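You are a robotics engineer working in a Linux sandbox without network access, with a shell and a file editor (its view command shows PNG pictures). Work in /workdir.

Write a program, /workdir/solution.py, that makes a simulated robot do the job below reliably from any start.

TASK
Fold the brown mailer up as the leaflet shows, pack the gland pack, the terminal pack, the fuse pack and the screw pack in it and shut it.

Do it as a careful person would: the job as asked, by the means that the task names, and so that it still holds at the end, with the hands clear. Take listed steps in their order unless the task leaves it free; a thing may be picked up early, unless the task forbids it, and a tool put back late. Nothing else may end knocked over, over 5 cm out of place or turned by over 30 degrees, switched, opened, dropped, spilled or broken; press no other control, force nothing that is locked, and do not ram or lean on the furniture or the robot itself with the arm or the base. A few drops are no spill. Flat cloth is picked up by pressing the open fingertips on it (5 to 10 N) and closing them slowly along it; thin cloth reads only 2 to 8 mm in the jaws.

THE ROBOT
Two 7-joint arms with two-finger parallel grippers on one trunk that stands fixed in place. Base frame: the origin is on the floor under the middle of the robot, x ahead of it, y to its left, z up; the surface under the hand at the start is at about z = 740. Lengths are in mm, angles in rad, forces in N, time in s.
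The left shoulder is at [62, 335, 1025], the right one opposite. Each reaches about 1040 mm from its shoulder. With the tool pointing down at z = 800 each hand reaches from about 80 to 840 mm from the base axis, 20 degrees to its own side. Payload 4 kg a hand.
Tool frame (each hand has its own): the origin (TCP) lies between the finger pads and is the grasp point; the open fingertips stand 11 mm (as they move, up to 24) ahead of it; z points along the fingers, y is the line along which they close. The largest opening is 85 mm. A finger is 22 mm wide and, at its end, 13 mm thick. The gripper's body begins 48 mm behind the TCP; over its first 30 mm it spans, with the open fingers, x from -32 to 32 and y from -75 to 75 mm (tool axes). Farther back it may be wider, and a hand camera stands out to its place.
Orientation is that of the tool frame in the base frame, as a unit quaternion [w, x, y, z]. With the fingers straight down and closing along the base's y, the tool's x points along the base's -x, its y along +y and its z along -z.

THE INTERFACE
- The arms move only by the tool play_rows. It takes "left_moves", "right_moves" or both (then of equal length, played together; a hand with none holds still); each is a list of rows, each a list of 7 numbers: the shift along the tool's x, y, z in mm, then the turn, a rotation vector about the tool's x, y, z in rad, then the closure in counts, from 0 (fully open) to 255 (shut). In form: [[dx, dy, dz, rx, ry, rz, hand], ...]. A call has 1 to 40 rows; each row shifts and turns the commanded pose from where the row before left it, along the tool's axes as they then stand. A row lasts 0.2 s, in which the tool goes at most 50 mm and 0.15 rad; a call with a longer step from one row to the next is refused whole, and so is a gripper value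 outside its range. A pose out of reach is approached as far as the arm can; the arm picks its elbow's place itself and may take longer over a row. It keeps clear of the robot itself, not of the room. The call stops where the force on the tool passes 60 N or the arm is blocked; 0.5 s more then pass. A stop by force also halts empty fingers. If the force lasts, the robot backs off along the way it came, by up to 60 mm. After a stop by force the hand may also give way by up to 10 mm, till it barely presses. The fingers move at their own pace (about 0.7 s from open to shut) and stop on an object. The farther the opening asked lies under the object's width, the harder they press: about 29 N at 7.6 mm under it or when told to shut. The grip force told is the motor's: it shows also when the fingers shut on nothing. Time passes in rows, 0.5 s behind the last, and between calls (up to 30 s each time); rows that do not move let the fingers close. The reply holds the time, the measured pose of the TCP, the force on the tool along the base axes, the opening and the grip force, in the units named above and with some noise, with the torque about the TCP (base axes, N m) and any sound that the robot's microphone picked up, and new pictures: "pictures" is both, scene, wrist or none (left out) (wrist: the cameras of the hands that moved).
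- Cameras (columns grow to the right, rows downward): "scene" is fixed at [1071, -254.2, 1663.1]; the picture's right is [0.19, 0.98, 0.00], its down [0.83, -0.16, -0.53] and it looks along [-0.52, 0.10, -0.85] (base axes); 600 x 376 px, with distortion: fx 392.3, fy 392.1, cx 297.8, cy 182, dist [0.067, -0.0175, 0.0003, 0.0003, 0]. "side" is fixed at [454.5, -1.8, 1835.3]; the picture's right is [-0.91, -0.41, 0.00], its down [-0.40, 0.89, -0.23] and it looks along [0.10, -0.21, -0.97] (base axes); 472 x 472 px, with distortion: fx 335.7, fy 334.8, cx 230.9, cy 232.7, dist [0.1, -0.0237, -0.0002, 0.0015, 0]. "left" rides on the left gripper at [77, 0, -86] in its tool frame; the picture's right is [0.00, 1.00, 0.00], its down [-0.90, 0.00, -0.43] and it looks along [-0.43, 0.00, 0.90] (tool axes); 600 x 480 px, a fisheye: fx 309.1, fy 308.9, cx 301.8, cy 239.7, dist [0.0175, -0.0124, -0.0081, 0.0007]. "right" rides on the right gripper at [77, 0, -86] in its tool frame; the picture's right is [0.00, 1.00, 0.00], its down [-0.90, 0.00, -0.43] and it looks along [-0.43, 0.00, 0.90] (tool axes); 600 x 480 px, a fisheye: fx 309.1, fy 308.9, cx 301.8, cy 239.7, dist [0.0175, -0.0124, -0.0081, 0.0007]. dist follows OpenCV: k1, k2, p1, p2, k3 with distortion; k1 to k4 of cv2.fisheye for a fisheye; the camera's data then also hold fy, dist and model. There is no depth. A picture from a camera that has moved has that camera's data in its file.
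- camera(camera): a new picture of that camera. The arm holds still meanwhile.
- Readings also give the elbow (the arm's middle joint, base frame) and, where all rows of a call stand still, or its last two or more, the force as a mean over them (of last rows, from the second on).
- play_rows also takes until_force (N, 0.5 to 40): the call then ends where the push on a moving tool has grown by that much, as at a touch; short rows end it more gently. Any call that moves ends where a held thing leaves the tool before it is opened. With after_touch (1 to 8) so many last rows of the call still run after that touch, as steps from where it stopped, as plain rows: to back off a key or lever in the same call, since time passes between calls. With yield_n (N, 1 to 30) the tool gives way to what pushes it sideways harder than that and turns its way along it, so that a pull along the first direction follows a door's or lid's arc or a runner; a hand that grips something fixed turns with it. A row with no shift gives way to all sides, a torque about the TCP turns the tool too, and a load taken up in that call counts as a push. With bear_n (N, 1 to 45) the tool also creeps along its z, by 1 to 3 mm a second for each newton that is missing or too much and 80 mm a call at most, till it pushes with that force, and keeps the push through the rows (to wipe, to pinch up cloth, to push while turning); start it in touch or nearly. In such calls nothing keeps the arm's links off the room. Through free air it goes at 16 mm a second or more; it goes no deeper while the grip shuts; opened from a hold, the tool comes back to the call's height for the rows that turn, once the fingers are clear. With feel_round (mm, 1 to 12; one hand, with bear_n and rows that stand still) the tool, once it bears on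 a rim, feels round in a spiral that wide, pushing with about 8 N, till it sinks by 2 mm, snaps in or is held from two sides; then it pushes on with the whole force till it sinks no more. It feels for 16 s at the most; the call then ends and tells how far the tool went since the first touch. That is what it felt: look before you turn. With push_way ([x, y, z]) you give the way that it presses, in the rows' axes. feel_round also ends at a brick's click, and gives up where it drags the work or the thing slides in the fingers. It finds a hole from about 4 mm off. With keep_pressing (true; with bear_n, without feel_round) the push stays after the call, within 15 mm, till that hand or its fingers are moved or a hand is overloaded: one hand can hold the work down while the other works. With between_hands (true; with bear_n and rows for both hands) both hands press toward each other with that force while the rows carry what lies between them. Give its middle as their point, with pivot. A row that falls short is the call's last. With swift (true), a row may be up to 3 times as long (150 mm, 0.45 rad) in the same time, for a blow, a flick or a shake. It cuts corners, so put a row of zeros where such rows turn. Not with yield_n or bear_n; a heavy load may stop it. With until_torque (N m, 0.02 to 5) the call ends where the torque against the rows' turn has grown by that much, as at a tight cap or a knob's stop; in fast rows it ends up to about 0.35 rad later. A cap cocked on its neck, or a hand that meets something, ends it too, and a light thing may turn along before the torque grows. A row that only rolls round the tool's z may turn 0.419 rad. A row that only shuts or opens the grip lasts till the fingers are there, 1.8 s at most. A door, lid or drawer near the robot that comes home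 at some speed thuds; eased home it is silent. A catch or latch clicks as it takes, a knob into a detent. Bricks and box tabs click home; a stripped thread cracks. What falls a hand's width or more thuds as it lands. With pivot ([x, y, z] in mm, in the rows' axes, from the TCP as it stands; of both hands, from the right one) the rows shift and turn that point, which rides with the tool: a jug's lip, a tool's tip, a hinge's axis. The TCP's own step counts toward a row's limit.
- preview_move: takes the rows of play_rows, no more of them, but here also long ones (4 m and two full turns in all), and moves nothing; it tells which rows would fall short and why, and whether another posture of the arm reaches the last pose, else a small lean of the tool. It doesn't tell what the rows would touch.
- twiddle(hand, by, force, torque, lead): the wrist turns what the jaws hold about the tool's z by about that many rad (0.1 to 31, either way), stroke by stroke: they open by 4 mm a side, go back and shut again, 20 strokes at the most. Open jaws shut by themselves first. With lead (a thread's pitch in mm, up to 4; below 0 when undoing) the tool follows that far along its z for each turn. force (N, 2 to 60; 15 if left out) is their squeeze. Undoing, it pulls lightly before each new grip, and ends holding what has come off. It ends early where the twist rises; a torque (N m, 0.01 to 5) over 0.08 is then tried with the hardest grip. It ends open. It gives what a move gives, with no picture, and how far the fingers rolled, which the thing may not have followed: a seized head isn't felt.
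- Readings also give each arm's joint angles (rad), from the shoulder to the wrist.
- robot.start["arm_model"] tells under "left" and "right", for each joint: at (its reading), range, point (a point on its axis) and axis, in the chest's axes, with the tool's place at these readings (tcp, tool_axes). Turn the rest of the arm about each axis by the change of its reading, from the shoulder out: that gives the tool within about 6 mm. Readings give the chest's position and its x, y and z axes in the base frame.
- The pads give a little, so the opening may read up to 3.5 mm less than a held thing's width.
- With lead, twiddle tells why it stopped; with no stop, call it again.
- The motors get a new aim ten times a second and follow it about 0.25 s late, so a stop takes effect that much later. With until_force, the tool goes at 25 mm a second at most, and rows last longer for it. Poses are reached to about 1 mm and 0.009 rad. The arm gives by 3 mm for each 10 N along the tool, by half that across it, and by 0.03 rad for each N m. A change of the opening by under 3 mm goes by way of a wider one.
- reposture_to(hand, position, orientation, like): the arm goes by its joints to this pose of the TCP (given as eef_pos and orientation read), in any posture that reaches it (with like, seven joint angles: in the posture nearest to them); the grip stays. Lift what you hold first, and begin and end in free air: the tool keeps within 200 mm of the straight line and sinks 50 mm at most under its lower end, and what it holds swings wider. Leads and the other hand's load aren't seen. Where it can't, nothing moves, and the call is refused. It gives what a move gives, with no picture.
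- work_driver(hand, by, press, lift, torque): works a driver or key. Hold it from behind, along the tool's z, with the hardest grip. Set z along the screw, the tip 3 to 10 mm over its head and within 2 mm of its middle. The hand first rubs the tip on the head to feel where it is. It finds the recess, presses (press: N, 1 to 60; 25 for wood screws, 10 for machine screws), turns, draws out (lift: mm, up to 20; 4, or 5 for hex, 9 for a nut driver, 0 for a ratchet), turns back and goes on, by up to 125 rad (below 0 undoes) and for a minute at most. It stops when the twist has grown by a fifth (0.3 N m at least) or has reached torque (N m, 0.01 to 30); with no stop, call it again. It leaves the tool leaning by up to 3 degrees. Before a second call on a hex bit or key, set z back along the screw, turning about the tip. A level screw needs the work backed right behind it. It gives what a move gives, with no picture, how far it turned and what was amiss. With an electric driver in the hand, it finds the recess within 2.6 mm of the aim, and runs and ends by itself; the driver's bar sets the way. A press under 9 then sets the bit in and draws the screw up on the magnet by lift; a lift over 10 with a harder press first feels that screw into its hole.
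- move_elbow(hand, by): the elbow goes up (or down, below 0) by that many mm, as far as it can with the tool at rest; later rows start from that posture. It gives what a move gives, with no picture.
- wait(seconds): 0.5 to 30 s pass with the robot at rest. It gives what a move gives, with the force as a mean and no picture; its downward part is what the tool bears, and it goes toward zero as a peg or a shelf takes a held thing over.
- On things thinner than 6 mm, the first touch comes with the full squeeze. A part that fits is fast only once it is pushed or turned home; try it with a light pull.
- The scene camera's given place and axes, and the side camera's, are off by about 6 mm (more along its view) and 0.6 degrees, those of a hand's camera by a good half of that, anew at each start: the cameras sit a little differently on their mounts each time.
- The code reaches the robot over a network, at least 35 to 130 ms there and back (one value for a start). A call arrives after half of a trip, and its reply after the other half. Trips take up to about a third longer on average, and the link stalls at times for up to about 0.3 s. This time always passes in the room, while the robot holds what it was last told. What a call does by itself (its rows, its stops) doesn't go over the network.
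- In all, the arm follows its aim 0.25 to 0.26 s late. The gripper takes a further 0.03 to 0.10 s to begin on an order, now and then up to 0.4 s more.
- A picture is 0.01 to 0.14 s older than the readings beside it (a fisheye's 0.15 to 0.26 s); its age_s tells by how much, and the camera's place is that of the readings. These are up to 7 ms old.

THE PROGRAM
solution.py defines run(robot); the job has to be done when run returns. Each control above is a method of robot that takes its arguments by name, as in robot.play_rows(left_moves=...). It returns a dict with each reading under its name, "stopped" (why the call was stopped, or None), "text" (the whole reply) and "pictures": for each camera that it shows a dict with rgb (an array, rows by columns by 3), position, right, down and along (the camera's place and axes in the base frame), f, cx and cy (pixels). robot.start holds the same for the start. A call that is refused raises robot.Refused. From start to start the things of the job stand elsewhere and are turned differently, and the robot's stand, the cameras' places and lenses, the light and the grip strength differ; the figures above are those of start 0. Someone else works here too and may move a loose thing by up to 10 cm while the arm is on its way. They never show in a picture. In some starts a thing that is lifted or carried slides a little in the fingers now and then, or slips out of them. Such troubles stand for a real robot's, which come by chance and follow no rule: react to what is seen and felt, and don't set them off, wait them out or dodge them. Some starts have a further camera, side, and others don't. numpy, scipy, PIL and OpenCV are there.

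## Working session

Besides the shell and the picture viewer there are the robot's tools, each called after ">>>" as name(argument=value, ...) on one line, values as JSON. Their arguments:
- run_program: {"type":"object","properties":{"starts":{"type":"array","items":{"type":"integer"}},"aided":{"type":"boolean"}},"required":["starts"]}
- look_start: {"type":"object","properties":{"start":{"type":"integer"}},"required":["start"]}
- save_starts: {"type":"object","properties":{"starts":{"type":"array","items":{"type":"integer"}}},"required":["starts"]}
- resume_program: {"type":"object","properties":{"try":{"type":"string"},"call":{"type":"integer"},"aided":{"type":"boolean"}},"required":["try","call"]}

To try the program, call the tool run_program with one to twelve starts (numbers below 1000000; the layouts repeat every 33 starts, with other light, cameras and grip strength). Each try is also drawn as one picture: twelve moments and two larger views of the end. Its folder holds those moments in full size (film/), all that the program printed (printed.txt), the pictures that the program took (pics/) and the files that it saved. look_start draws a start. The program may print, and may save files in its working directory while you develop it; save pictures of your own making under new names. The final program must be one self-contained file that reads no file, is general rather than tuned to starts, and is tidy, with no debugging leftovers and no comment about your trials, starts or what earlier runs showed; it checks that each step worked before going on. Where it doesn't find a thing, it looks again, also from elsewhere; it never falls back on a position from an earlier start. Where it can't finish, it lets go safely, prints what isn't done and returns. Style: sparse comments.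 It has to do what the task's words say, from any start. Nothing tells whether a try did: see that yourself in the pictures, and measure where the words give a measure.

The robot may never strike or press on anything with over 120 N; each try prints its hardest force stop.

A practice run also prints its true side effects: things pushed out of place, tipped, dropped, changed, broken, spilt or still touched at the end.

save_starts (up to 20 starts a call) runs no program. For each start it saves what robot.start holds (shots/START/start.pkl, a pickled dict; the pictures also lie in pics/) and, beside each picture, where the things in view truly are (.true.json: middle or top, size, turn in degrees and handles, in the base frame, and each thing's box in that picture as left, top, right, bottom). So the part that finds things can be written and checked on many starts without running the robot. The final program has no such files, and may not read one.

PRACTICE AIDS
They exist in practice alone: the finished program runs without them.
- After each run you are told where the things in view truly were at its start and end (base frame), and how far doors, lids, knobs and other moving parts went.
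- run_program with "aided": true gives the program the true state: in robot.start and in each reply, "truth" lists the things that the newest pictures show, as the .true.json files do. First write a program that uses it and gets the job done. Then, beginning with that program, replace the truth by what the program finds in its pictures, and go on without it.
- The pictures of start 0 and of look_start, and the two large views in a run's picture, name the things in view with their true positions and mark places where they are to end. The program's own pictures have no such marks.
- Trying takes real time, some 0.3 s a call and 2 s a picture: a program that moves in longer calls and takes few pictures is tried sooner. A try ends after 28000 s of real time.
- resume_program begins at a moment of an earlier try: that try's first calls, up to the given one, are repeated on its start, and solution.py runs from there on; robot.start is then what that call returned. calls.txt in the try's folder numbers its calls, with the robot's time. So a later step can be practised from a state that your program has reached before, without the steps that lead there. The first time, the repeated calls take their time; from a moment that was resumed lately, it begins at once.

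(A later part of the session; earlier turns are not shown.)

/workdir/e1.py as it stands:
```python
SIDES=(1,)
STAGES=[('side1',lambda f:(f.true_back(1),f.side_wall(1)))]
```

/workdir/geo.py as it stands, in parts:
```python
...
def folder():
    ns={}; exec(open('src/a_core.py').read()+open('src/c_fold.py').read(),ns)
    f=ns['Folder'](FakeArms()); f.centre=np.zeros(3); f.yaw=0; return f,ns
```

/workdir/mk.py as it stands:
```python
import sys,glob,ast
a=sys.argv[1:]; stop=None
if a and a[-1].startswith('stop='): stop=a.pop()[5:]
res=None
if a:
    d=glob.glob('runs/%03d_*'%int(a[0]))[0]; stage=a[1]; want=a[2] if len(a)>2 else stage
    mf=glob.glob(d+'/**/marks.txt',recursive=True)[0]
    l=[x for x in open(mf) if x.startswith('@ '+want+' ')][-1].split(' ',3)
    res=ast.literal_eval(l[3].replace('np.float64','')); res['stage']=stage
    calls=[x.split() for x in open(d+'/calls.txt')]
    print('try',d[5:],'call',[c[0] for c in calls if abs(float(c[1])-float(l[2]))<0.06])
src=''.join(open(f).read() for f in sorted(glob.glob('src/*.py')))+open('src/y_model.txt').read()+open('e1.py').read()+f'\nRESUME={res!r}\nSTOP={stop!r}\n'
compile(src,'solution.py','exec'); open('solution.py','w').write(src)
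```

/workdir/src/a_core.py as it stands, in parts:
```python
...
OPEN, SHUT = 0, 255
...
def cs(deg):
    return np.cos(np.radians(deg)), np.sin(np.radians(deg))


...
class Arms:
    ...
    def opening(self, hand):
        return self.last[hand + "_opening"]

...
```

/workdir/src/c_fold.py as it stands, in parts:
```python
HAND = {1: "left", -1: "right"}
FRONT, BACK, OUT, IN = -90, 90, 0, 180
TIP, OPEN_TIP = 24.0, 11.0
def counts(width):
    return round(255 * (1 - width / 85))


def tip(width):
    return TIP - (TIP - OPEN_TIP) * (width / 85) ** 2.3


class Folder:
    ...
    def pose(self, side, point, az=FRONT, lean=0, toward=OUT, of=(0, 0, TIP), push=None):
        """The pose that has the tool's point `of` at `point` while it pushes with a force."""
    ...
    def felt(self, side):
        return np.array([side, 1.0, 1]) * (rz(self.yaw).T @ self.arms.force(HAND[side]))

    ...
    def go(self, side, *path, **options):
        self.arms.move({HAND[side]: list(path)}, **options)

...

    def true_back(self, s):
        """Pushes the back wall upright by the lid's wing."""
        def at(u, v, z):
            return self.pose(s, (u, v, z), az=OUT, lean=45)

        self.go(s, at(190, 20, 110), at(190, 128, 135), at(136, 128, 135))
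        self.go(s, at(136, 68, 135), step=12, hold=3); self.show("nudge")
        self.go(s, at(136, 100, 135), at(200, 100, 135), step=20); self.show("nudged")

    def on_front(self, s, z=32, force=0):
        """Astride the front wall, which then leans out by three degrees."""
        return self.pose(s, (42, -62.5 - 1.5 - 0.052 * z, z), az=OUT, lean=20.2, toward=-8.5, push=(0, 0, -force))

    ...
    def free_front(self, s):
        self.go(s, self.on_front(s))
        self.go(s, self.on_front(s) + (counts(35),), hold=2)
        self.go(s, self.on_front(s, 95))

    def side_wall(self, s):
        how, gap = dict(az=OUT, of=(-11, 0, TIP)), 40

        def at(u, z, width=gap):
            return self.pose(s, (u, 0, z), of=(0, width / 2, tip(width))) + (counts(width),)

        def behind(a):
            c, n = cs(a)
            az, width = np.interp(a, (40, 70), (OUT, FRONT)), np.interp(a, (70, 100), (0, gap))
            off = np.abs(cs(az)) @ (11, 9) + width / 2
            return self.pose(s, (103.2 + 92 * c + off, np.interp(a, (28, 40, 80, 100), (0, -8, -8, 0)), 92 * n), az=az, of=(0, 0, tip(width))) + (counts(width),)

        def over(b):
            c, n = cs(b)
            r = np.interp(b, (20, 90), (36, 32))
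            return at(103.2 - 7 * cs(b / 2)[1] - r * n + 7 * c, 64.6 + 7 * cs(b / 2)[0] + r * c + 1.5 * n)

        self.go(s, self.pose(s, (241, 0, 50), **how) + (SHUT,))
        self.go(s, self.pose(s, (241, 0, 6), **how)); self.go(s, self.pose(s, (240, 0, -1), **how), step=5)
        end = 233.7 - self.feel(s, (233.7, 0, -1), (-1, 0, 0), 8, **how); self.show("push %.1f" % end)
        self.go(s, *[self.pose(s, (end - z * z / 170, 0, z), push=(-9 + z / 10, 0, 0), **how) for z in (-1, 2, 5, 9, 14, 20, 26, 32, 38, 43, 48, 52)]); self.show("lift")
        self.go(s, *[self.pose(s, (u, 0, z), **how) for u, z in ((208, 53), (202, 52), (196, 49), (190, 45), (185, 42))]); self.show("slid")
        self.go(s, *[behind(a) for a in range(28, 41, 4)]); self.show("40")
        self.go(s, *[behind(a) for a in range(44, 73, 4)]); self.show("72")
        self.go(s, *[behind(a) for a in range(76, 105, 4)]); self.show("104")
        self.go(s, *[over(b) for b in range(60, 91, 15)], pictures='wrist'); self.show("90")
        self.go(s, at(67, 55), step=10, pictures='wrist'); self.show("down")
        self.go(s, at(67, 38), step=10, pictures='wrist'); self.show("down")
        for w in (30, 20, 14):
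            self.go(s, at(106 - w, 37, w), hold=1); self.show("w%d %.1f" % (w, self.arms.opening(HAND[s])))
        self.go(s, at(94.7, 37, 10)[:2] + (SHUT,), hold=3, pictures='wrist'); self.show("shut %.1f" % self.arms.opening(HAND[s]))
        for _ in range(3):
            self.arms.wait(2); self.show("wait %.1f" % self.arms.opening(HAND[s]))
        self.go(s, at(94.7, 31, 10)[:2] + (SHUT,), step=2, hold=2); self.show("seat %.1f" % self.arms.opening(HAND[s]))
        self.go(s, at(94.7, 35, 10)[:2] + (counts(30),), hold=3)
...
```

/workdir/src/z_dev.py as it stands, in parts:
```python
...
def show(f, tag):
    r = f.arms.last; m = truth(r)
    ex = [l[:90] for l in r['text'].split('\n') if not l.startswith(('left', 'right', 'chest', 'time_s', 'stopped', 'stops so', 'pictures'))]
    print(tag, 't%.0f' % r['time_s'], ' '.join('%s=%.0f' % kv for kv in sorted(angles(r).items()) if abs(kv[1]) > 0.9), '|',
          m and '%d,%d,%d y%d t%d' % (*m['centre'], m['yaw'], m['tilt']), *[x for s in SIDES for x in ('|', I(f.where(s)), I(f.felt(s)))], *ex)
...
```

>>> resume_program(try="034_start13", call=49, aided=true)

```text
start 13: the program ran to its end; ended at 167 s after 25 calls; force stops 0; side effects: kit box front is still touched; picture: runs/038_start13/film.png
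truly, at the start (base frame, mm): brown mailer middle [675.0, 100.0, 741.0], turned 97.0 degrees; gland pack middle [732.0, 377.0, 751.0], turned -51.0 degrees; brown mailer inside top [671.0, 100.0, 743.0], turned 97.0 degrees; terminal pack middle [564.0, -339.0, 750.0], turned 5.0 degrees; fuse pack middle [528.0, 341.0, 749.0], turned -80.0 degrees; screw pack middle [600.0, -181.0, 749.0], turned -57.0 degrees; brown mailer right inner wall middle [650.0, 303.0, 741.0], turned to 0.0 degrees (shut 90.0, open 0.0); brown mailer right back ear middle [566.0, 216.0, 741.0], turned to 0.0 degrees (shut 90.0, open 0.0); brown mailer left lid wing middle [501.0, -38.0, 741.0], turned to 0.0 degrees (shut 90.0, open 0.0); brown mailer right wall top middle [654.0, 269.0, 741.0], turned to 0.0 degrees (shut 90.0, open 0.0); brown mailer right lid wing middle [471.0, 191.0, 741.0], turned to 0.0 degrees (shut 90.0, open 0.0); brown mailer left back ear middle [598.0, -39.0, 741.0], turned to 0.0 degrees (shut 90.0, open 0.0); brown mailer right outer wall middle [658.0, 234.0, 741.0], turned to 0.0 degrees (shut 90.0, open 0.0); brown mailer left inner wall middle [701.0, -102.0, 741.0], turned to 0.0 degrees (shut 90.0, open 0.0); brown mailer left wall top middle [697.0, -68.0, 741.0], turned to 0.0 degrees (shut 90.0, open 0.0); brown mailer left outer wall middle [692.0, -34.0, 741.0], turned to 0.0 degrees (shut 90.0, open 0.0)
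truly, at the end (base frame, mm): brown mailer middle [510.0, 5.0, 742.0], turned 89.0 degrees; gland pack middle [732.0, 377.0, 751.0], turned -51.0 degrees; brown mailer inside top [506.0, 5.0, 743.0], turned 89.0 degrees; terminal pack middle [564.0, -339.0, 750.0], turned 5.0 degrees; fuse pack middle [528.0, 341.0, 749.0], turned -80.0 degrees; screw pack middle [519.0, -253.0, 749.0], turned -5.0 degrees; brown mailer right inner wall middle [512.0, 121.0, 811.0], turned to 71.3 degrees (shut 90.0, open 0.0); brown mailer front wall middle [576.0, 4.0, 773.0], turned to 87.2 degrees (shut 90.0, open 0.0); brown mailer right lid wing middle [433.0, 121.0, 868.0], turned to 1.4 degrees (shut 90.0, open 0.0); brown mailer left front ear middle [580.0, -124.0, 771.0], turned to -12.0 degrees (shut 90.0, open 0.0); brown mailer right wall top middle [512.0, 148.0, 794.0], turned to 30.7 degrees (shut 90.0, open 0.0); brown mailer right back ear middle [472.0, 109.0, 775.0], turned to 82.0 degrees (shut 90.0, open 0.0); brown mailer right front ear middle [548.0, 107.0, 773.0], turned to 84.8 degrees (shut 90.0, open 0.0); brown mailer right outer wall middle [512.0, 128.0, 766.0], turned to 50.9 degrees (shut 90.0, open 0.0); brown mailer left outer wall middle [509.0, -130.0, 742.0], turned to 0.1 degrees (shut 90.0, open 0.0); brown mailer lid middle [431.0, 5.0, 866.0], turned to 1.9 degrees (shut 90.0, open 0.0)
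truly, parts that move: brown mailer right inner wall turns from 90 (shut) to 0 (open) degrees: 0 at the start, 0 to 122.1 on the way, 71.3 at the end; brown mailer right back ear turns from 90 (shut) to 0 (open) degrees: 0 at the start, 0 to 93 on the way, 82 at the end; brown mailer left lid wing turns from 90 (shut) to 0 (open) degrees: 0 at the start, 0 to 0 on the way, 0 at the end; brown mailer right wall top turns from 90 (shut) to 0 (open) degrees: 0 at the start, 0 to 63.2 on the way, 30.7 at the end; brown mailer right lid wing turns from 90 (shut) to 0 (open) degrees: 0 at the start, 0 to 2 on the way, 1.4 at the end; brown mailer left back ear turns from 90 (shut) to 0 (open) degrees: 0 at the start, -10.2 to 0 on the way, -10.2 at the end; brown mailer right outer wall turns from 90 (shut) to 0 (open) degrees: 0 at the start, 0 to 90.4 on the way, 50.9 at the end; brown mailer left inner wall turns from 90 (shut) to 0 (open) degrees: 0 at the start, 0 to 0 on the way, 0 at the end
-- side1
nudge t125 B=92 F=87 L=2 lBE=-10 lFE=-12 rBE=73 rLW=2 | 511,4,742 y90 t0 | (138.5 69.6 133.6) (0.1 0.2 0.1)
nudged t127 B=85 F=87 L=2 lBE=-10 lFE=-12 rFE=81 rLW=2 | 511,4,742 y90 t0 | (201.8 103.4 132.8) (0.1 -0.1 -0.4)
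push 233.8 t133 B=84 F=87 lFE=-12 rBE=73 rFE=81 | 511,4,742 y89 t0 | (244.8 2.2 -0.2) (4.8 0.4 4.0)
lift t136 B=84 F=87 lFE=-12 rBE=73 rFE=81 rIW=13 rOW=11 rWT=14 | 510,3,742 y90 t0 | (230.4 3.7 51.3) (4.7 0.8 0.0)
slid t138 B=84 F=87 lFE=-12 rBE=73 rFE=81 rIW=27 rLW=2 rOW=3 rWT=43 | 511,0,741 y90 t0 | (198.0 2.5 41.8) (1.5 -0.6 1.4)
40 t139 B=84 F=87 lFE=-12 rBE=73 rFE=81 rIW=24 rLW=2 rOW=15 rWT=42 | 511,1,742 y90 t0 | (185.7 -5.2 58.8) (2.3 0.7 -0.2)
72 t143 F=87 lFE=-12 rBE=76 rFE=83 rIW=24 rLW=2 rOW=42 rWT=49 | 510,1,741 y90 t0 | (143.5 -4.9 87.7) (1.7 -1.0 0.8)
104 t146 F=87 L=2 lFE=-12 rBE=85 rFE=88 rIW=23 rLW=2 rOW=72 rWT=52 | 510,1,741 y90 t0 | (111.1 3.4 88.3) (1.8 -0.6 2.8)
90 t147 F=87 L=2 lFE=-12 rBE=90 rFE=89 rIW=26 rLW=2 rOW=87 rWT=63 | 510,1,741 y90 t0 | (85.9 3.6 69.6) (0.5 -1.3 2.0)
down t148 B=78 F=87 lFE=-12 rBE=92 rFE=89 rIW=56 rLW=2 rOW=88 rWT=58 | 510,1,741 y90 t0 | (86.2 3.7 54.7) (-0.4 0.2 2.7)
down t149 B=79 F=87 lFE=-12 rBE=93 rFE=90 rIW=82 rLW=2 rOW=90 rWT=52 | 510,1,741 y90 t0 | (86.1 3.4 39.3) (-0.3 -0.6 4.5)
w30 30.8 t150 B=79 F=87 lFE=-12 rBE=89 rFE=89 rIW=92 rLW=2 rOW=88 rWT=50 | 510,3,741 y90 t0 | (89.2 3.0 38.2) (-1.9 -0.3 2.6)
w20 24.5 t151 B=80 F=87 lFE=-12 rBE=89 rFE=90 rIW=104 rLW=1 rOW=89 rWT=47 | 510,5,741 y89 t0 | (94.1 2.6 38.1) (-4.4 -0.4 1.6)
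w14 19.3 t152 B=80 F=87 lFE=-12 rBE=89 rFE=90 rIW=113 rLW=1 rOW=89 rWT=45 | 510,5,742 y89 t0 | (97.0 2.2 38.4) (-5.1 -1.0 0.7)
shut 15.1 t154 B=81 F=87 lFE=-12 rBE=90 rFE=90 rIW=117 rLW=1 rOW=90 rWT=50 | 510,6,742 y89 t0 | (98.7 2.3 38.3) (-2.4 0.2 2.0)
wait 9.3 t157 B=82 F=87 lFE=-12 rBE=90 rFE=90 rIW=122 rLW=1 rOW=90 rWT=57 | 510,6,741 y89 t0 | (101.4 2.2 37.6) (0.6 0.6 2.8)
wait 9.3 t159 B=82 F=87 lFE=-12 rBE=90 rFE=90 rIW=121 rLW=1 rOW=90 rWT=58 | 510,5,741 y89 t0 | (101.3 2.2 37.5) (2.2 0.9 2.4)
wait 9.3 t162 B=83 F=87 lFE=-12 rBE=90 rFE=90 rIW=121 rLW=1 rOW=90 rWT=59 | 510,5,742 y89 t0 | (101.0 2.2 37.5) (2.8 0.8 2.3)
seat 9.3 t164 B=83 F=87 lFE=-12 rBE=90 rFE=90 rIW=121 rLW=1 rOW=90 rWT=59 | 510,5,741 y89 t0 | (100.9 2.2 37.5) (3.7 2.2 11.3)
off t167 F=87 L=2 lFE=-12 rBE=82 rFE=85 rIW=71 rLW=1 rOW=51 rWT=31 | 510,5,741 y89 t0 | (101.5 3.0 99.7) (0.2 -0.2 -0.3)
```

```bash
cd /workdir && cat > sheet.py <<'E'
import sys,glob
from PIL import Image
d=glob.glob('runs/%03d_*'%int(sys.argv[1]))[0]; fs=sorted(glob.glob(d+'/pics/*%s.png'%sys.argv[2]))
if len(sys.argv)>3: fs=[fs[int(i)] for i in sys.argv[3].split(',')]
n=len(fs); c=2 if n<=4 else 3; w,h=Image.open(fs[0]).size
W=Image.new('RGB',(w*min(c,n),h*((n+c-1)//c)))
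for i,f in enumerate(fs): W.paste(Image.open(f),(w*(i%c),h*(i//c)))
if W.width>1400: W=W.resize((1400,W.height*1400//W.width),Image.LANCZOS)
W.save('v/a.png'); print([f.split('/')[-1] for f in fs])
E
python3 sheet.py 38 left
```

```text
['089_left.png', '090_left.png', '091_left.png', '095_left.png']
```

View /workdir/v/a.png

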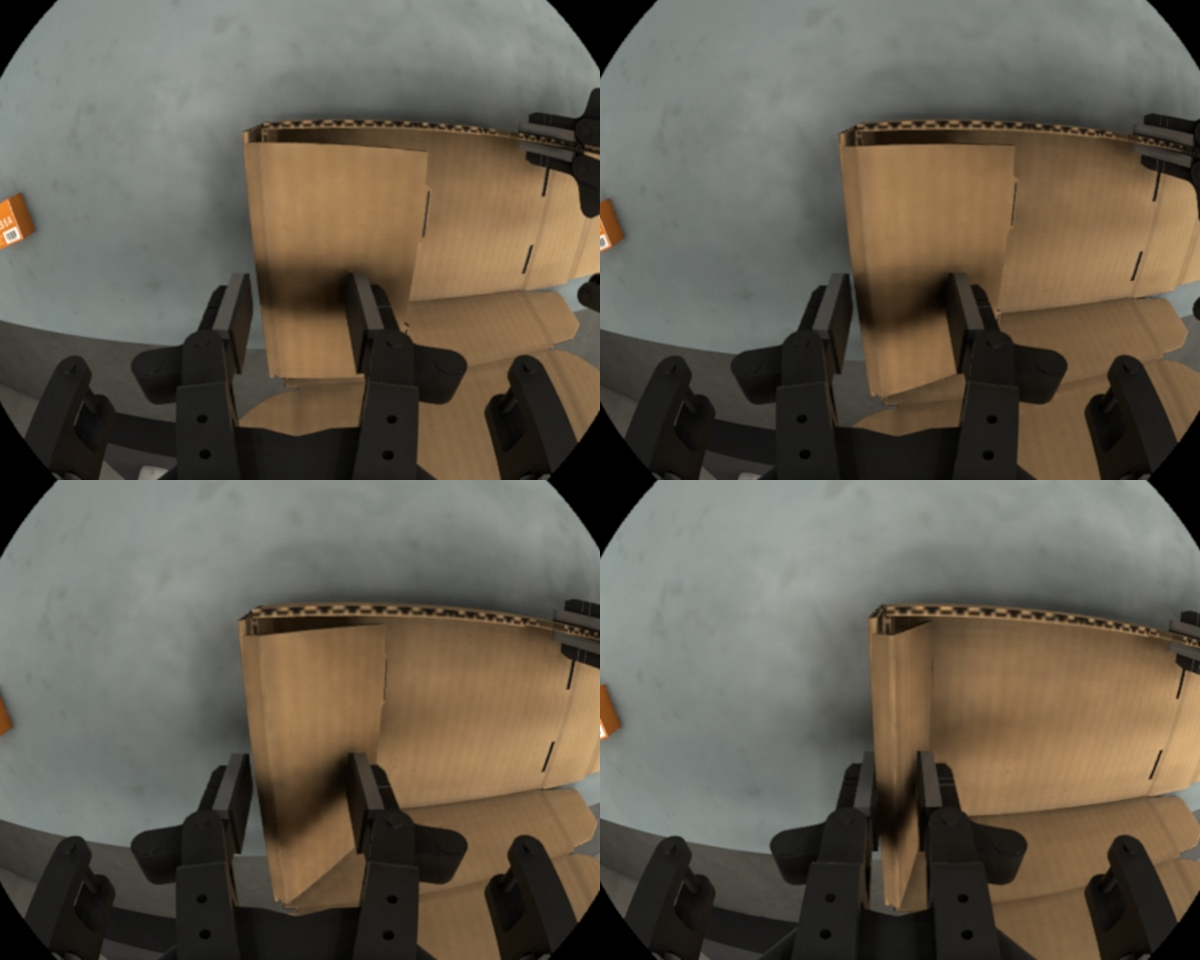

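```bash
cd /workdir; python3 - <<'E'
s=open('src/c_fold.py').read()
s=s.replace(", pictures='wrist'","")
s=s.replace("how, gap = dict(az=OUT, of=(-11, 0, TIP)), 40","how, gap = dict(az=OUT, of=(-11, 0, TIP)), 46")
s=s.replace('''        def at(u, z, width=gap):
            return self.pose(s, (u, 0, z), of=(0, width / 2, tip(width))) + (counts(width),)
''','''        def at(u, z, width=gap, lean=0, force=0):
            return self.pose(s, (u, lean, z), lean=lean, toward=FRONT, of=(0, width / 2, tip(width)), push=(0, 0, -force)) + (counts(width),)
''')
a=s.index("        self.go(s, at(67, 55)")
s=s[:a]+'''        self.go(s, at(67, 55), at(69, 40), step=10); self.show("down")
        self.go(s, *[at(106 - w, z, w, lean) for w, z, lean in ((38, 38, 4), (32, 36, 10), (27, 34, 16), (22, 32, 22), (18, 30, 28), (14, 30, 28))], hold=2); self.show("w %.1f" % self.arms.opening(HAND[s]))
        self.go(s, at(94.7, 30, 10, 28), hold=3); self.show("w %.1f" % self.arms.opening(HAND[s]))
        for z in (24, 20, 16, 12, 8, 4, 0, -4):
            self.go(s, at(94.7, z, 10, 28), step=4, hold=1); self.show("z%d %.1f" % (z, self.arms.opening(HAND[s])))
            if self.felt(s)[2] > 35: break
        self.arms.robot.camera(camera=HAND[s])
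        self.go(s, at(94.7, 22, 10, 28))
        self.go(s, at(85, 22, 30, 28), hold=3)
        self.go(s, at(85, 100, 30, 20)); self.show("off")
'''
open('src/c_fold.py','w').write(s)
E
python3 mk.py 34 side1
```

```text
try 034_start13 call ['49']
```

>>> resume_program(try="034_start13", call=49, aided=true)

```text
start 13: the program ran to its end; ended at 166 s after 30 calls; force stops 0; side effects: kit box front is still touched; picture: runs/039_start13/film.png
truly, at the start (base frame, mm): brown mailer middle [675.0, 100.0, 741.0], turned 97.0 degrees; gland pack middle [732.0, 377.0, 751.0], turned -51.0 degrees; brown mailer inside top [671.0, 100.0, 743.0], turned 97.0 degrees; terminal pack middle [564.0, -339.0, 750.0], turned 5.0 degrees; fuse pack middle [528.0, 341.0, 749.0], turned -80.0 degrees; screw pack middle [600.0, -181.0, 749.0], turned -57.0 degrees; brown mailer right inner wall middle [650.0, 303.0, 741.0], turned to 0.0 degrees (shut 90.0, open 0.0); brown mailer right back ear middle [566.0, 216.0, 741.0], turned to 0.0 degrees (shut 90.0, open 0.0); brown mailer left lid wing middle [501.0, -38.0, 741.0], turned to 0.0 degrees (shut 90.0, open 0.0); brown mailer right wall top middle [654.0, 269.0, 741.0], turned to 0.0 degrees (shut 90.0, open 0.0); brown mailer right lid wing middle [471.0, 191.0, 741.0], turned to 0.0 degrees (shut 90.0, open 0.0); brown mailer left back ear middle [598.0, -39.0, 741.0], turned to 0.0 degrees (shut 90.0, open 0.0); brown mailer right outer wall middle [658.0, 234.0, 741.0], turned to 0.0 degrees (shut 90.0, open 0.0); brown mailer left inner wall middle [701.0, -102.0, 741.0], turned to 0.0 degrees (shut 90.0, open 0.0); brown mailer left wall top middle [697.0, -68.0, 741.0], turned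 to 0.0 degrees (shut 90.0, open 0.0); brown mailer left outer wall middle [692.0, -34.0, 741.0], turned to 0.0 degrees (shut 90.0, open 0.0)
truly, at the end (base frame, mm): brown mailer middle [511.0, 6.0, 742.0], turned 89.0 degrees; gland pack middle [732.0, 377.0, 751.0], turned -51.0 degrees; brown mailer inside top [507.0, 6.0, 743.0], turned 89.0 degrees; terminal pack middle [564.0, -339.0, 750.0], turned 5.0 degrees; fuse pack middle [528.0, 341.0, 749.0], turned -80.0 degrees; screw pack middle [519.0, -251.0, 749.0], turned -4.0 degrees; brown mailer front wall middle [577.0, 5.0, 773.0], turned to 87.3 degrees (shut 90.0, open 0.0); brown mailer right inner wall middle [513.0, 121.0, 809.0], turned to 70.3 degrees (shut 90.0, open 0.0); brown mailer right lid wing middle [433.0, 122.0, 867.0], turned to 1.4 degrees (shut 90.0, open 0.0); brown mailer left front ear middle [581.0, -123.0, 771.0], turned to -12.0 degrees (shut 90.0, open 0.0); brown mailer right wall top middle [513.0, 149.0, 794.0], turned to 35.8 degrees (shut 90.0, open 0.0); brown mailer right back ear middle [472.0, 110.0, 776.0], turned to 82.0 degrees (shut 90.0, open 0.0); brown mailer right outer wall middle [513.0, 129.0, 766.0], turned to 50.7 degrees (shut 90.0, open 0.0); brown mailer right front ear middle [549.0, 108.0, 773.0], turned to 84.9 degrees (shut 90.0, open 0.0); brown mailer lid middle [431.0, 7.0, 866.0], turned to 1.4 degrees (shut 90.0, open 0.0); brown mailer left outer wall middle [510.0, -129.0, 742.0], turned to 0.5 degrees (shut 90.0, open 0.0)
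truly, parts that move: brown mailer right inner wall turns from 90 (shut) to 0 (open) degrees: 0 at the start, 0 to 120.6 on the way, 70.3 at the end; brown mailer right back ear turns from 90 (shut) to 0 (open) degrees: 0 at the start, 0 to 90.1 on the way, 82 at the end; brown mailer left lid wing turns from 90 (shut) to 0 (open) degrees: 0 at the start, 0 to 0 on the way, 0 at the end; brown mailer right wall top turns from 90 (shut) to 0 (open) degrees: 0 at the start, 0 to 69 on the way, 35.8 at the end; brown mailer right lid wing turns from 90 (shut) to 0 (open) degrees: 0 at the start, 0 to 2 on the way, 1.4 at the end; brown mailer left back ear turns from 90 (shut) to 0 (open) degrees: 0 at the start, -10.2 to 0 on the way, -10.2 at the end; brown mailer right outer wall turns from 90 (shut) to 0 (open) degrees: 0 at the start, 0 to 90.4 on the way, 50.7 at the end; brown mailer left inner wall turns from 90 (shut) to 0 (open) degrees: 0 at the start, 0 to 0 on the way, 0 at the end
2 rBE=73 rLW=2 | 511,4,742 y90 t0 | (138.6 69.8 133.4) (0.0 0.2 0.1)
nudged t127 B=85 F=87 L=2 lBE=-10 lFE=-12 rFE=81 rLW=2 | 511,4,742 y90 t0 | (202.0 103.2 132.4) (0.2 0.0 -0.4)
push 233.9 t132 B=85 F=87 lFE=-12 rBE=73 rFE=81 | 511,4,742 y90 t0 | (244.9 0.7 -0.1) (5.4 -0.8 6.6)
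lift t135 B=85 F=87 lFE=-12 rBE=73 rFE=81 rIW=13 rOW=10 rWT=13 | 510,3,741 y90 t0 | (231.1 2.3 50.2) (4.5 1.1 1.9)
slid t137 B=85 F=87 lFE=-12 rBE=73 rFE=81 rIW=23 rLW=2 rOW=3 rWT=48 | 510,3,741 y90 t0 | (197.5 1.6 41.4) (2.2 -0.3 1.2)
40 t138 B=85 F=87 lFE=-12 rBE=73 rFE=81 rIW=21 rLW=2 rOW=16 rWT=47 | 510,3,742 y90 t0 | (185.0 -6.5 58.6) (2.5 1.4 0.3)
72 t143 F=87 lFE=-12 rBE=76 rFE=83 rIW=21 rLW=1 rOW=40 rWT=55 | 509,2,741 y90 t0 | (143.7 -6.1 88.1) (0.9 -0.6 0.4)
104 t145 F=87 lFE=-12 rBE=83 rFE=87 rIW=20 rLW=1 rOW=68 rWT=62 | 510,2,742 y90 t0 | (113.7 2.9 86.2) (0.8 0.5 0.7)
90 t146 B=78 F=87 lFE=-12 rBE=88 rFE=89 rIW=24 rLW=1 rOW=82 rWT=69 | 510,2,741 y90 t0 | (89.1 2.3 69.2) (0.1 -1.5 3.2)
down t147 B=79 F=87 lFE=-12 rBE=89 rFE=89 rIW=80 rLW=1 rOW=88 rWT=55 | 510,2,741 y90 t0 | (91.9 2.4 39.0) (-0.6 0.3 4.2)
w 20.2 t150 B=80 F=86 lFE=-12 rBE=89 rFE=90 rIW=111 rLW=1 rOW=89 rWT=49 | 503,4,741 y92 t0 | (95.3 19.0 40.0) (-5.1 -12.7 15.3)
w 15.2 t151 B=81 F=86 lFE=-12 rBE=90 rFE=90 rIW=115 rLW=1 rOW=90 rWT=54 | 502,4,741 y92 t0 | (97.8 20.2 37.8) (-3.0 -12.5 12.5)
z24 11.2 t152 B=82 F=86 lFE=-12 rBE=90 rFE=90 rIW=120 rLW=1 rOW=90 rWT=56 | 502,5,741 y92 t0 | (99.3 24.8 30.6) (-1.6 -7.4 11.1)
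z20 10.8 t153 B=82 F=86 lFE=-12 rBE=90 rFE=90 rIW=120 rLW=1 rOW=90 rWT=58 | 502,5,741 y92 t0 | (99.5 27.7 23.6) (-1.3 -1.8 8.1)
z16 11.4 t155 B=83 F=87 lFE=-12 rBE=90 rFE=90 rIW=120 rLW=1 rOW=90 rWT=57 | 508,6,742 y90 t0 | (100.0 28.3 15.7) (2.6 0.9 0.8)
z12 11.4 t156 B=83 F=87 lFE=-12 rBE=90 rFE=90 rIW=120 rLW=1 rOW=90 rWT=58 | 508,6,741 y90 t0 | (100.3 27.9 14.5) (3.3 0.4 4.6)
z8 11.4 t157 B=83 F=87 lFE=-12 rBE=90 rFE=90 rIW=120 rLW=1 rOW=90 rWT=58 | 508,6,741 y90 t0 | (100.3 27.6 11.3) (3.2 1.2 6.1)
z4 10.9 t158 B=83 F=87 lFE=-12 rBE=90 rFE=90 rIW=117 rLW=1 rOW=90 rWT=60 | 508,6,741 y90 t0 | (100.2 27.3 10.1) (4.1 2.9 11.3)
z0 11.3 t159 B=83 F=87 lFE=-12 rBE=90 rFE=90 rIW=113 rLW=1 rOW=90 rWT=65 | 509,6,741 y90 t0 | (100.0 26.7 9.4) (5.6 4.1 16.3)
z-4 11.4 t160 B=83 F=87 lFE=-12 rBE=90 rFE=90 rIW=109 rLW=1 rOW=90 rWT=69 | 509,5,741 y90 t0 | (99.8 26.4 8.5) (6.6 8.1 24.1)
off t166 F=87 L=1 lFE=-12 rBE=82 rFE=85 rIW=70 rLW=1 rOW=51 rWT=36 | 511,6,742 y89 t0 | (98.8 20.9 98.4) (-0.4 0.4 0.5)
```

```bash
cd /workdir; python3 - <<'E'
s=open('src/c_fold.py').read()
s=s.replace('''        def at(u, z, width=gap, lean=0, force=0):
            return self.pose(s, (u, lean, z), lean=lean,''','''        def at(u, z, width=gap, lean=36, force=0):
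            return self.pose(s, (u, 25, z), lean=lean,''')
a=s.index("        def behind(a):"); b=s.index("        def over(b):")
s=s[:a]+'''        def behind(a):
            c, n = cs(a)
            az, width = np.interp(a, (30, 62), (OUT, FRONT)), np.interp(a, (62, 100), (0, gap))
            off, lean = np.abs(cs(az)) @ (11, 9) + width / 2, np.interp(a, (50, 104), (0, 36))
            return self.pose(s, (103.2 + 92 * c + off, 25 * lean / 36, 92 * n + lean / 7), az=az, lean=lean, toward=FRONT, of=(0, 0, tip(width))) + (counts(width),)

'''+s[b:]
s=s.replace("64.6 + 7 * cs(b / 2)[0] + r * c + 1.5 * n)","70 + 7 * cs(b / 2)[0] + r * c + 1.5 * n)")
a=s.index("        self.go(s, at(67, 55)")
s=s[:a]+'''        self.go(s, at(67, 58), at(68, 44), step=10); self.show("down")
        self.go(s, *[at(106 - w, z, w) for w, z in ((38, 43), (32, 41), (27, 39), (22, 37), (18, 35))], hold=2); self.show("w %.1f" % self.arms.opening(HAND[s]))

    def lock_side(self, s):
        def at(u, z, width, force=0):
            return self.pose(s, (u, 25, z), lean=36, toward=FRONT, of=(0, width / 2, tip(width)), push=(0, 0, -force)) + (counts(width),)

        self.go(s, at(92, 33, 14), at(94.7, 32, 10), hold=3); self.show("w %.1f" % self.arms.opening(HAND[s]))
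        for z in (24, 18, 14, 10, 6, 2, -2, -6):
            self.go(s, at(94.7, z, 10), step=4, hold=1); self.show("z%d %.1f" % (z, self.arms.opening(HAND[s])))
            if self.felt(s)[2] > 35: break
        self.arms.robot.camera(camera=HAND[s])
        self.go(s, at(94.7, 16, 10))
        self.go(s, at(85, 18, 30), hold=3)
        self.go(s, at(85, 100, 30)); self.show("off")
'''
a=s.index("    def true_back"); b=s.index("    def on_front")
s=s[:a]+'''    def behind_wing(self, s, u, v, z=135):
        return self.pose(s, (u, v, z), az=OUT, lean=45) + (SHUT,)

    def prop_back(self, s):
        """Pushes the back wall upright by the lid's wing."""
        self.go(s, self.behind_wing(s, 190, 0, 120), self.behind_wing(s, 190, 128), self.behind_wing(s, 136, 128))
        self.go(s, self.behind_wing(s, 136, 66), step=12, hold=3); self.show("nudge")

    def free_back(self, s):
        self.go(s, self.behind_wing(s, 136, 100), self.behind_wing(s, 200, 100), step=20); self.show("nudged")

'''+s[b:]
open('src/c_fold.py','w').write(s)
E
cat > e1.py <<'E'
SIDES=(1,)
STAGES=[('side1',lambda f:(f.prop_back(1),f.free_back(1),f.side_wall(1))),('prop',lambda f:(f.free_front(-1),f.prop_back(-1))),('lock',lambda f:(f.lock_side(1),f.free_back(-1)))]
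E
python3 mk.py 34 side1
```

```text
try 034_start13 call ['49']
```

>>> resume_program(try="034_start13", call=49, aided=true)

```text
start 13: the program ran to its end; ended at 149 s after 15 calls; force stops 1, the hardest at 61 N; side effects: kit box front is still touched; kit box right inner is still touched; picture: runs/040_start13/film.png
truly, at the start (base frame, mm): brown mailer middle [675.0, 100.0, 741.0], turned 97.0 degrees; gland pack middle [732.0, 377.0, 751.0], turned -51.0 degrees; brown mailer inside top [671.0, 100.0, 743.0], turned 97.0 degrees; terminal pack middle [564.0, -339.0, 750.0], turned 5.0 degrees; fuse pack middle [528.0, 341.0, 749.0], turned -80.0 degrees; screw pack middle [600.0, -181.0, 749.0], turned -57.0 degrees; brown mailer right inner wall middle [650.0, 303.0, 741.0], turned to 0.0 degrees (shut 90.0, open 0.0); brown mailer right back ear middle [566.0, 216.0, 741.0], turned to 0.0 degrees (shut 90.0, open 0.0); brown mailer left lid wing middle [501.0, -38.0, 741.0], turned to 0.0 degrees (shut 90.0, open 0.0); brown mailer right wall top middle [654.0, 269.0, 741.0], turned to 0.0 degrees (shut 90.0, open 0.0); brown mailer right lid wing middle [471.0, 191.0, 741.0], turned to 0.0 degrees (shut 90.0, open 0.0); brown mailer left back ear middle [598.0, -39.0, 741.0], turned to 0.0 degrees (shut 90.0, open 0.0); brown mailer right outer wall middle [658.0, 234.0, 741.0], turned to 0.0 degrees (shut 90.0, open 0.0); brown mailer left inner wall middle [701.0, -102.0, 741.0], turned to 0.0 degrees (shut 90.0, open 0.0); brown mailer left wall top middle [697.0, -68.0, 741.0], turned to 0.0 degrees (shut 90.0, open 0.0); brown mailer left outer wall middle [692.0, -34.0, 741.0], turned to 0.0 degrees (shut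 90.0, open 0.0)
truly, at the end (base frame, mm): brown mailer middle [511.0, 1.0, 742.0], turned 90.0 degrees; gland pack middle [732.0, 377.0, 751.0], turned -51.0 degrees; brown mailer inside top [507.0, 1.0, 743.0], turned 90.0 degrees; terminal pack middle [564.0, -339.0, 750.0], turned 5.0 degrees; fuse pack middle [528.0, 341.0, 749.0], turned -80.0 degrees; screw pack middle [519.0, -252.0, 749.0], turned -4.0 degrees; brown mailer right wall top middle [510.0, 105.0, 806.0], turned to 67.7 degrees (shut 90.0, open 0.0); brown mailer right inner wall middle [510.0, 71.0, 807.0], turned to 26.3 degrees (shut 90.0, open 0.0); brown mailer front wall middle [576.0, 2.0, 773.0], turned to 87.4 degrees (shut 90.0, open 0.0); brown mailer right outer wall middle [510.0, 107.0, 773.0], turned to 86.8 degrees (shut 90.0, open 0.0); brown mailer right back ear middle [469.0, 101.0, 776.0], turned to 89.3 degrees (shut 90.0, open 0.0); brown mailer right front ear middle [547.0, 102.0, 773.0], turned to 89.2 degrees (shut 90.0, open 0.0); brown mailer left front ear middle [583.0, -126.0, 771.0], turned to -12.1 degrees (shut 90.0, open 0.0); brown mailer right lid wing middle [427.0, 116.0, 867.0], turned to 1.4 degrees (shut 90.0, open 0.0); brown mailer left outer wall middle [512.0, -134.0, 742.0], turned to 0.1 degrees (shut 90.0, open 0.0); brown mailer lid middle [428.0, 1.0, 866.0], turned to 2.3 degrees (shut 90.0, open 0.0)
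truly, parts that move: brown mailer right inner wall turns from 90 (shut) to 0 (open) degrees: 0 at the start, 0 to 43.2 on the way, 26.3 at the end; brown mailer right back ear turns from 90 (shut) to 0 (open) degrees: 0 at the start, 0 to 94.4 on the way, 89.3 at the end; brown mailer left lid wing turns from 90 (shut) to 0 (open) degrees: 0 at the start, 0 to 0 on the way, 0 at the end; brown mailer right wall top turns from 90 (shut) to 0 (open) degrees: 0 at the start, 0 to 68.3 on the way, 67.7 at the end; brown mailer right lid wing turns from 90 (shut) to 0 (open) degrees: 0 at the start, 0 to 2.8 on the way, 1.4 at the end; brown mailer left back ear turns from 90 (shut) to 0 (open) degrees: 0 at the start, -10.2 to 0 on the way, -10.2 at the end; brown mailer right outer wall turns from 90 (shut) to 0 (open) degrees: 0 at the start, 0 to 86.8 on the way, 86.8 at the end; brown mailer left inner wall turns from 90 (shut) to 0 (open) degrees: 0 at the start, 0 to 0 on the way, 0 at the end
-- side1
nudge t125 B=92 F=87 L=2 lBE=-10 lFE=-12 rBE=73 rLW=3 | 511,4,742 y90 t0 | (138.4 68.1 133.9) (0.2 -0.1 -0.1)
nudged t128 B=85 F=87 L=2 lBE=-10 lFE=-12 rFE=81 rLW=1 | 511,4,742 y90 t0 | (201.9 103.6 132.4) (-0.2 -0.0 -0.6)
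push 233.6 t133 B=84 F=87 lFE=-12 rBE=73 rFE=81 | 511,4,742 y89 t0 | (244.6 1.8 0.0) (6.6 0.2 5.0)
lift t136 B=84 F=87 lFE=-12 rBE=73 rFE=81 rIW=13 rOW=10 rWT=14 | 510,2,742 y90 t0 | (230.0 3.6 50.2) (4.6 2.1 2.0)
slid t138 B=84 F=87 lFE=-12 rBE=73 rFE=81 rIW=30 rLW=1 rOW=3 rWT=42 | 511,1,741 y90 t0 | (196.8 2.3 41.4) (1.9 -0.7 0.9)
40 t139 B=84 F=87 lFE=-12 rBE=73 rFE=81 rIW=28 rLW=1 rOW=14 rWT=42 | 510,1,741 y90 t0 | (187.4 2.5 59.7) (1.4 -1.2 0.1)
72 t143 F=87 lFE=-12 rBE=75 rFE=82 rIW=27 rLW=1 rOW=37 rWT=53 | 510,1,741 y90 t0 | (147.5 13.2 89.3) (2.5 -0.3 0.8)
104 t145 F=87 L=2 lFE=-12 rBE=81 rFE=86 rIW=27 rLW=1 rOW=60 rWT=65 | 510,1,741 y90 t0 | (113.5 29.8 91.6) (0.9 -0.6 0.7)
90 t146 F=87 L=2 lFE=-12 rBE=88 rFE=88 rIW=32 rLW=1 rOW=74 rWT=68 | 510,1,741 y90 t0 | (88.2 29.8 76.4) (-0.7 -0.1 5.6)
down t148 F=88 L=2 lFE=-12 rBE=94 rFE=88 rIW=43 rLW=1 rOW=77 rWT=61 | 510,1,741 y90 t0 | (85.7 29.9 71.0) (-0.3 9.8 52.5)
TROUBLE stopped in row 5 (left hand): the force on the tool passed its limit at 61 N (the readings are from after the stop); the commanded pose is now the measured one
at t149 F=87 L=2 lFE=-12 rBE=89 rFE=89 rIW=26 rLW=1 rOW=87 rWT=68 | 511,1,741 y90 t0 | (86.3 26.6 74.7) (-0.8 -1.7 4.5)
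[0.333, 1.129, -0.091, 0.846, -0.148, 1.761, -0.361] [0.255, 0.887, -0.106, 1.415, -0.37, 0.81, -1.642]
```

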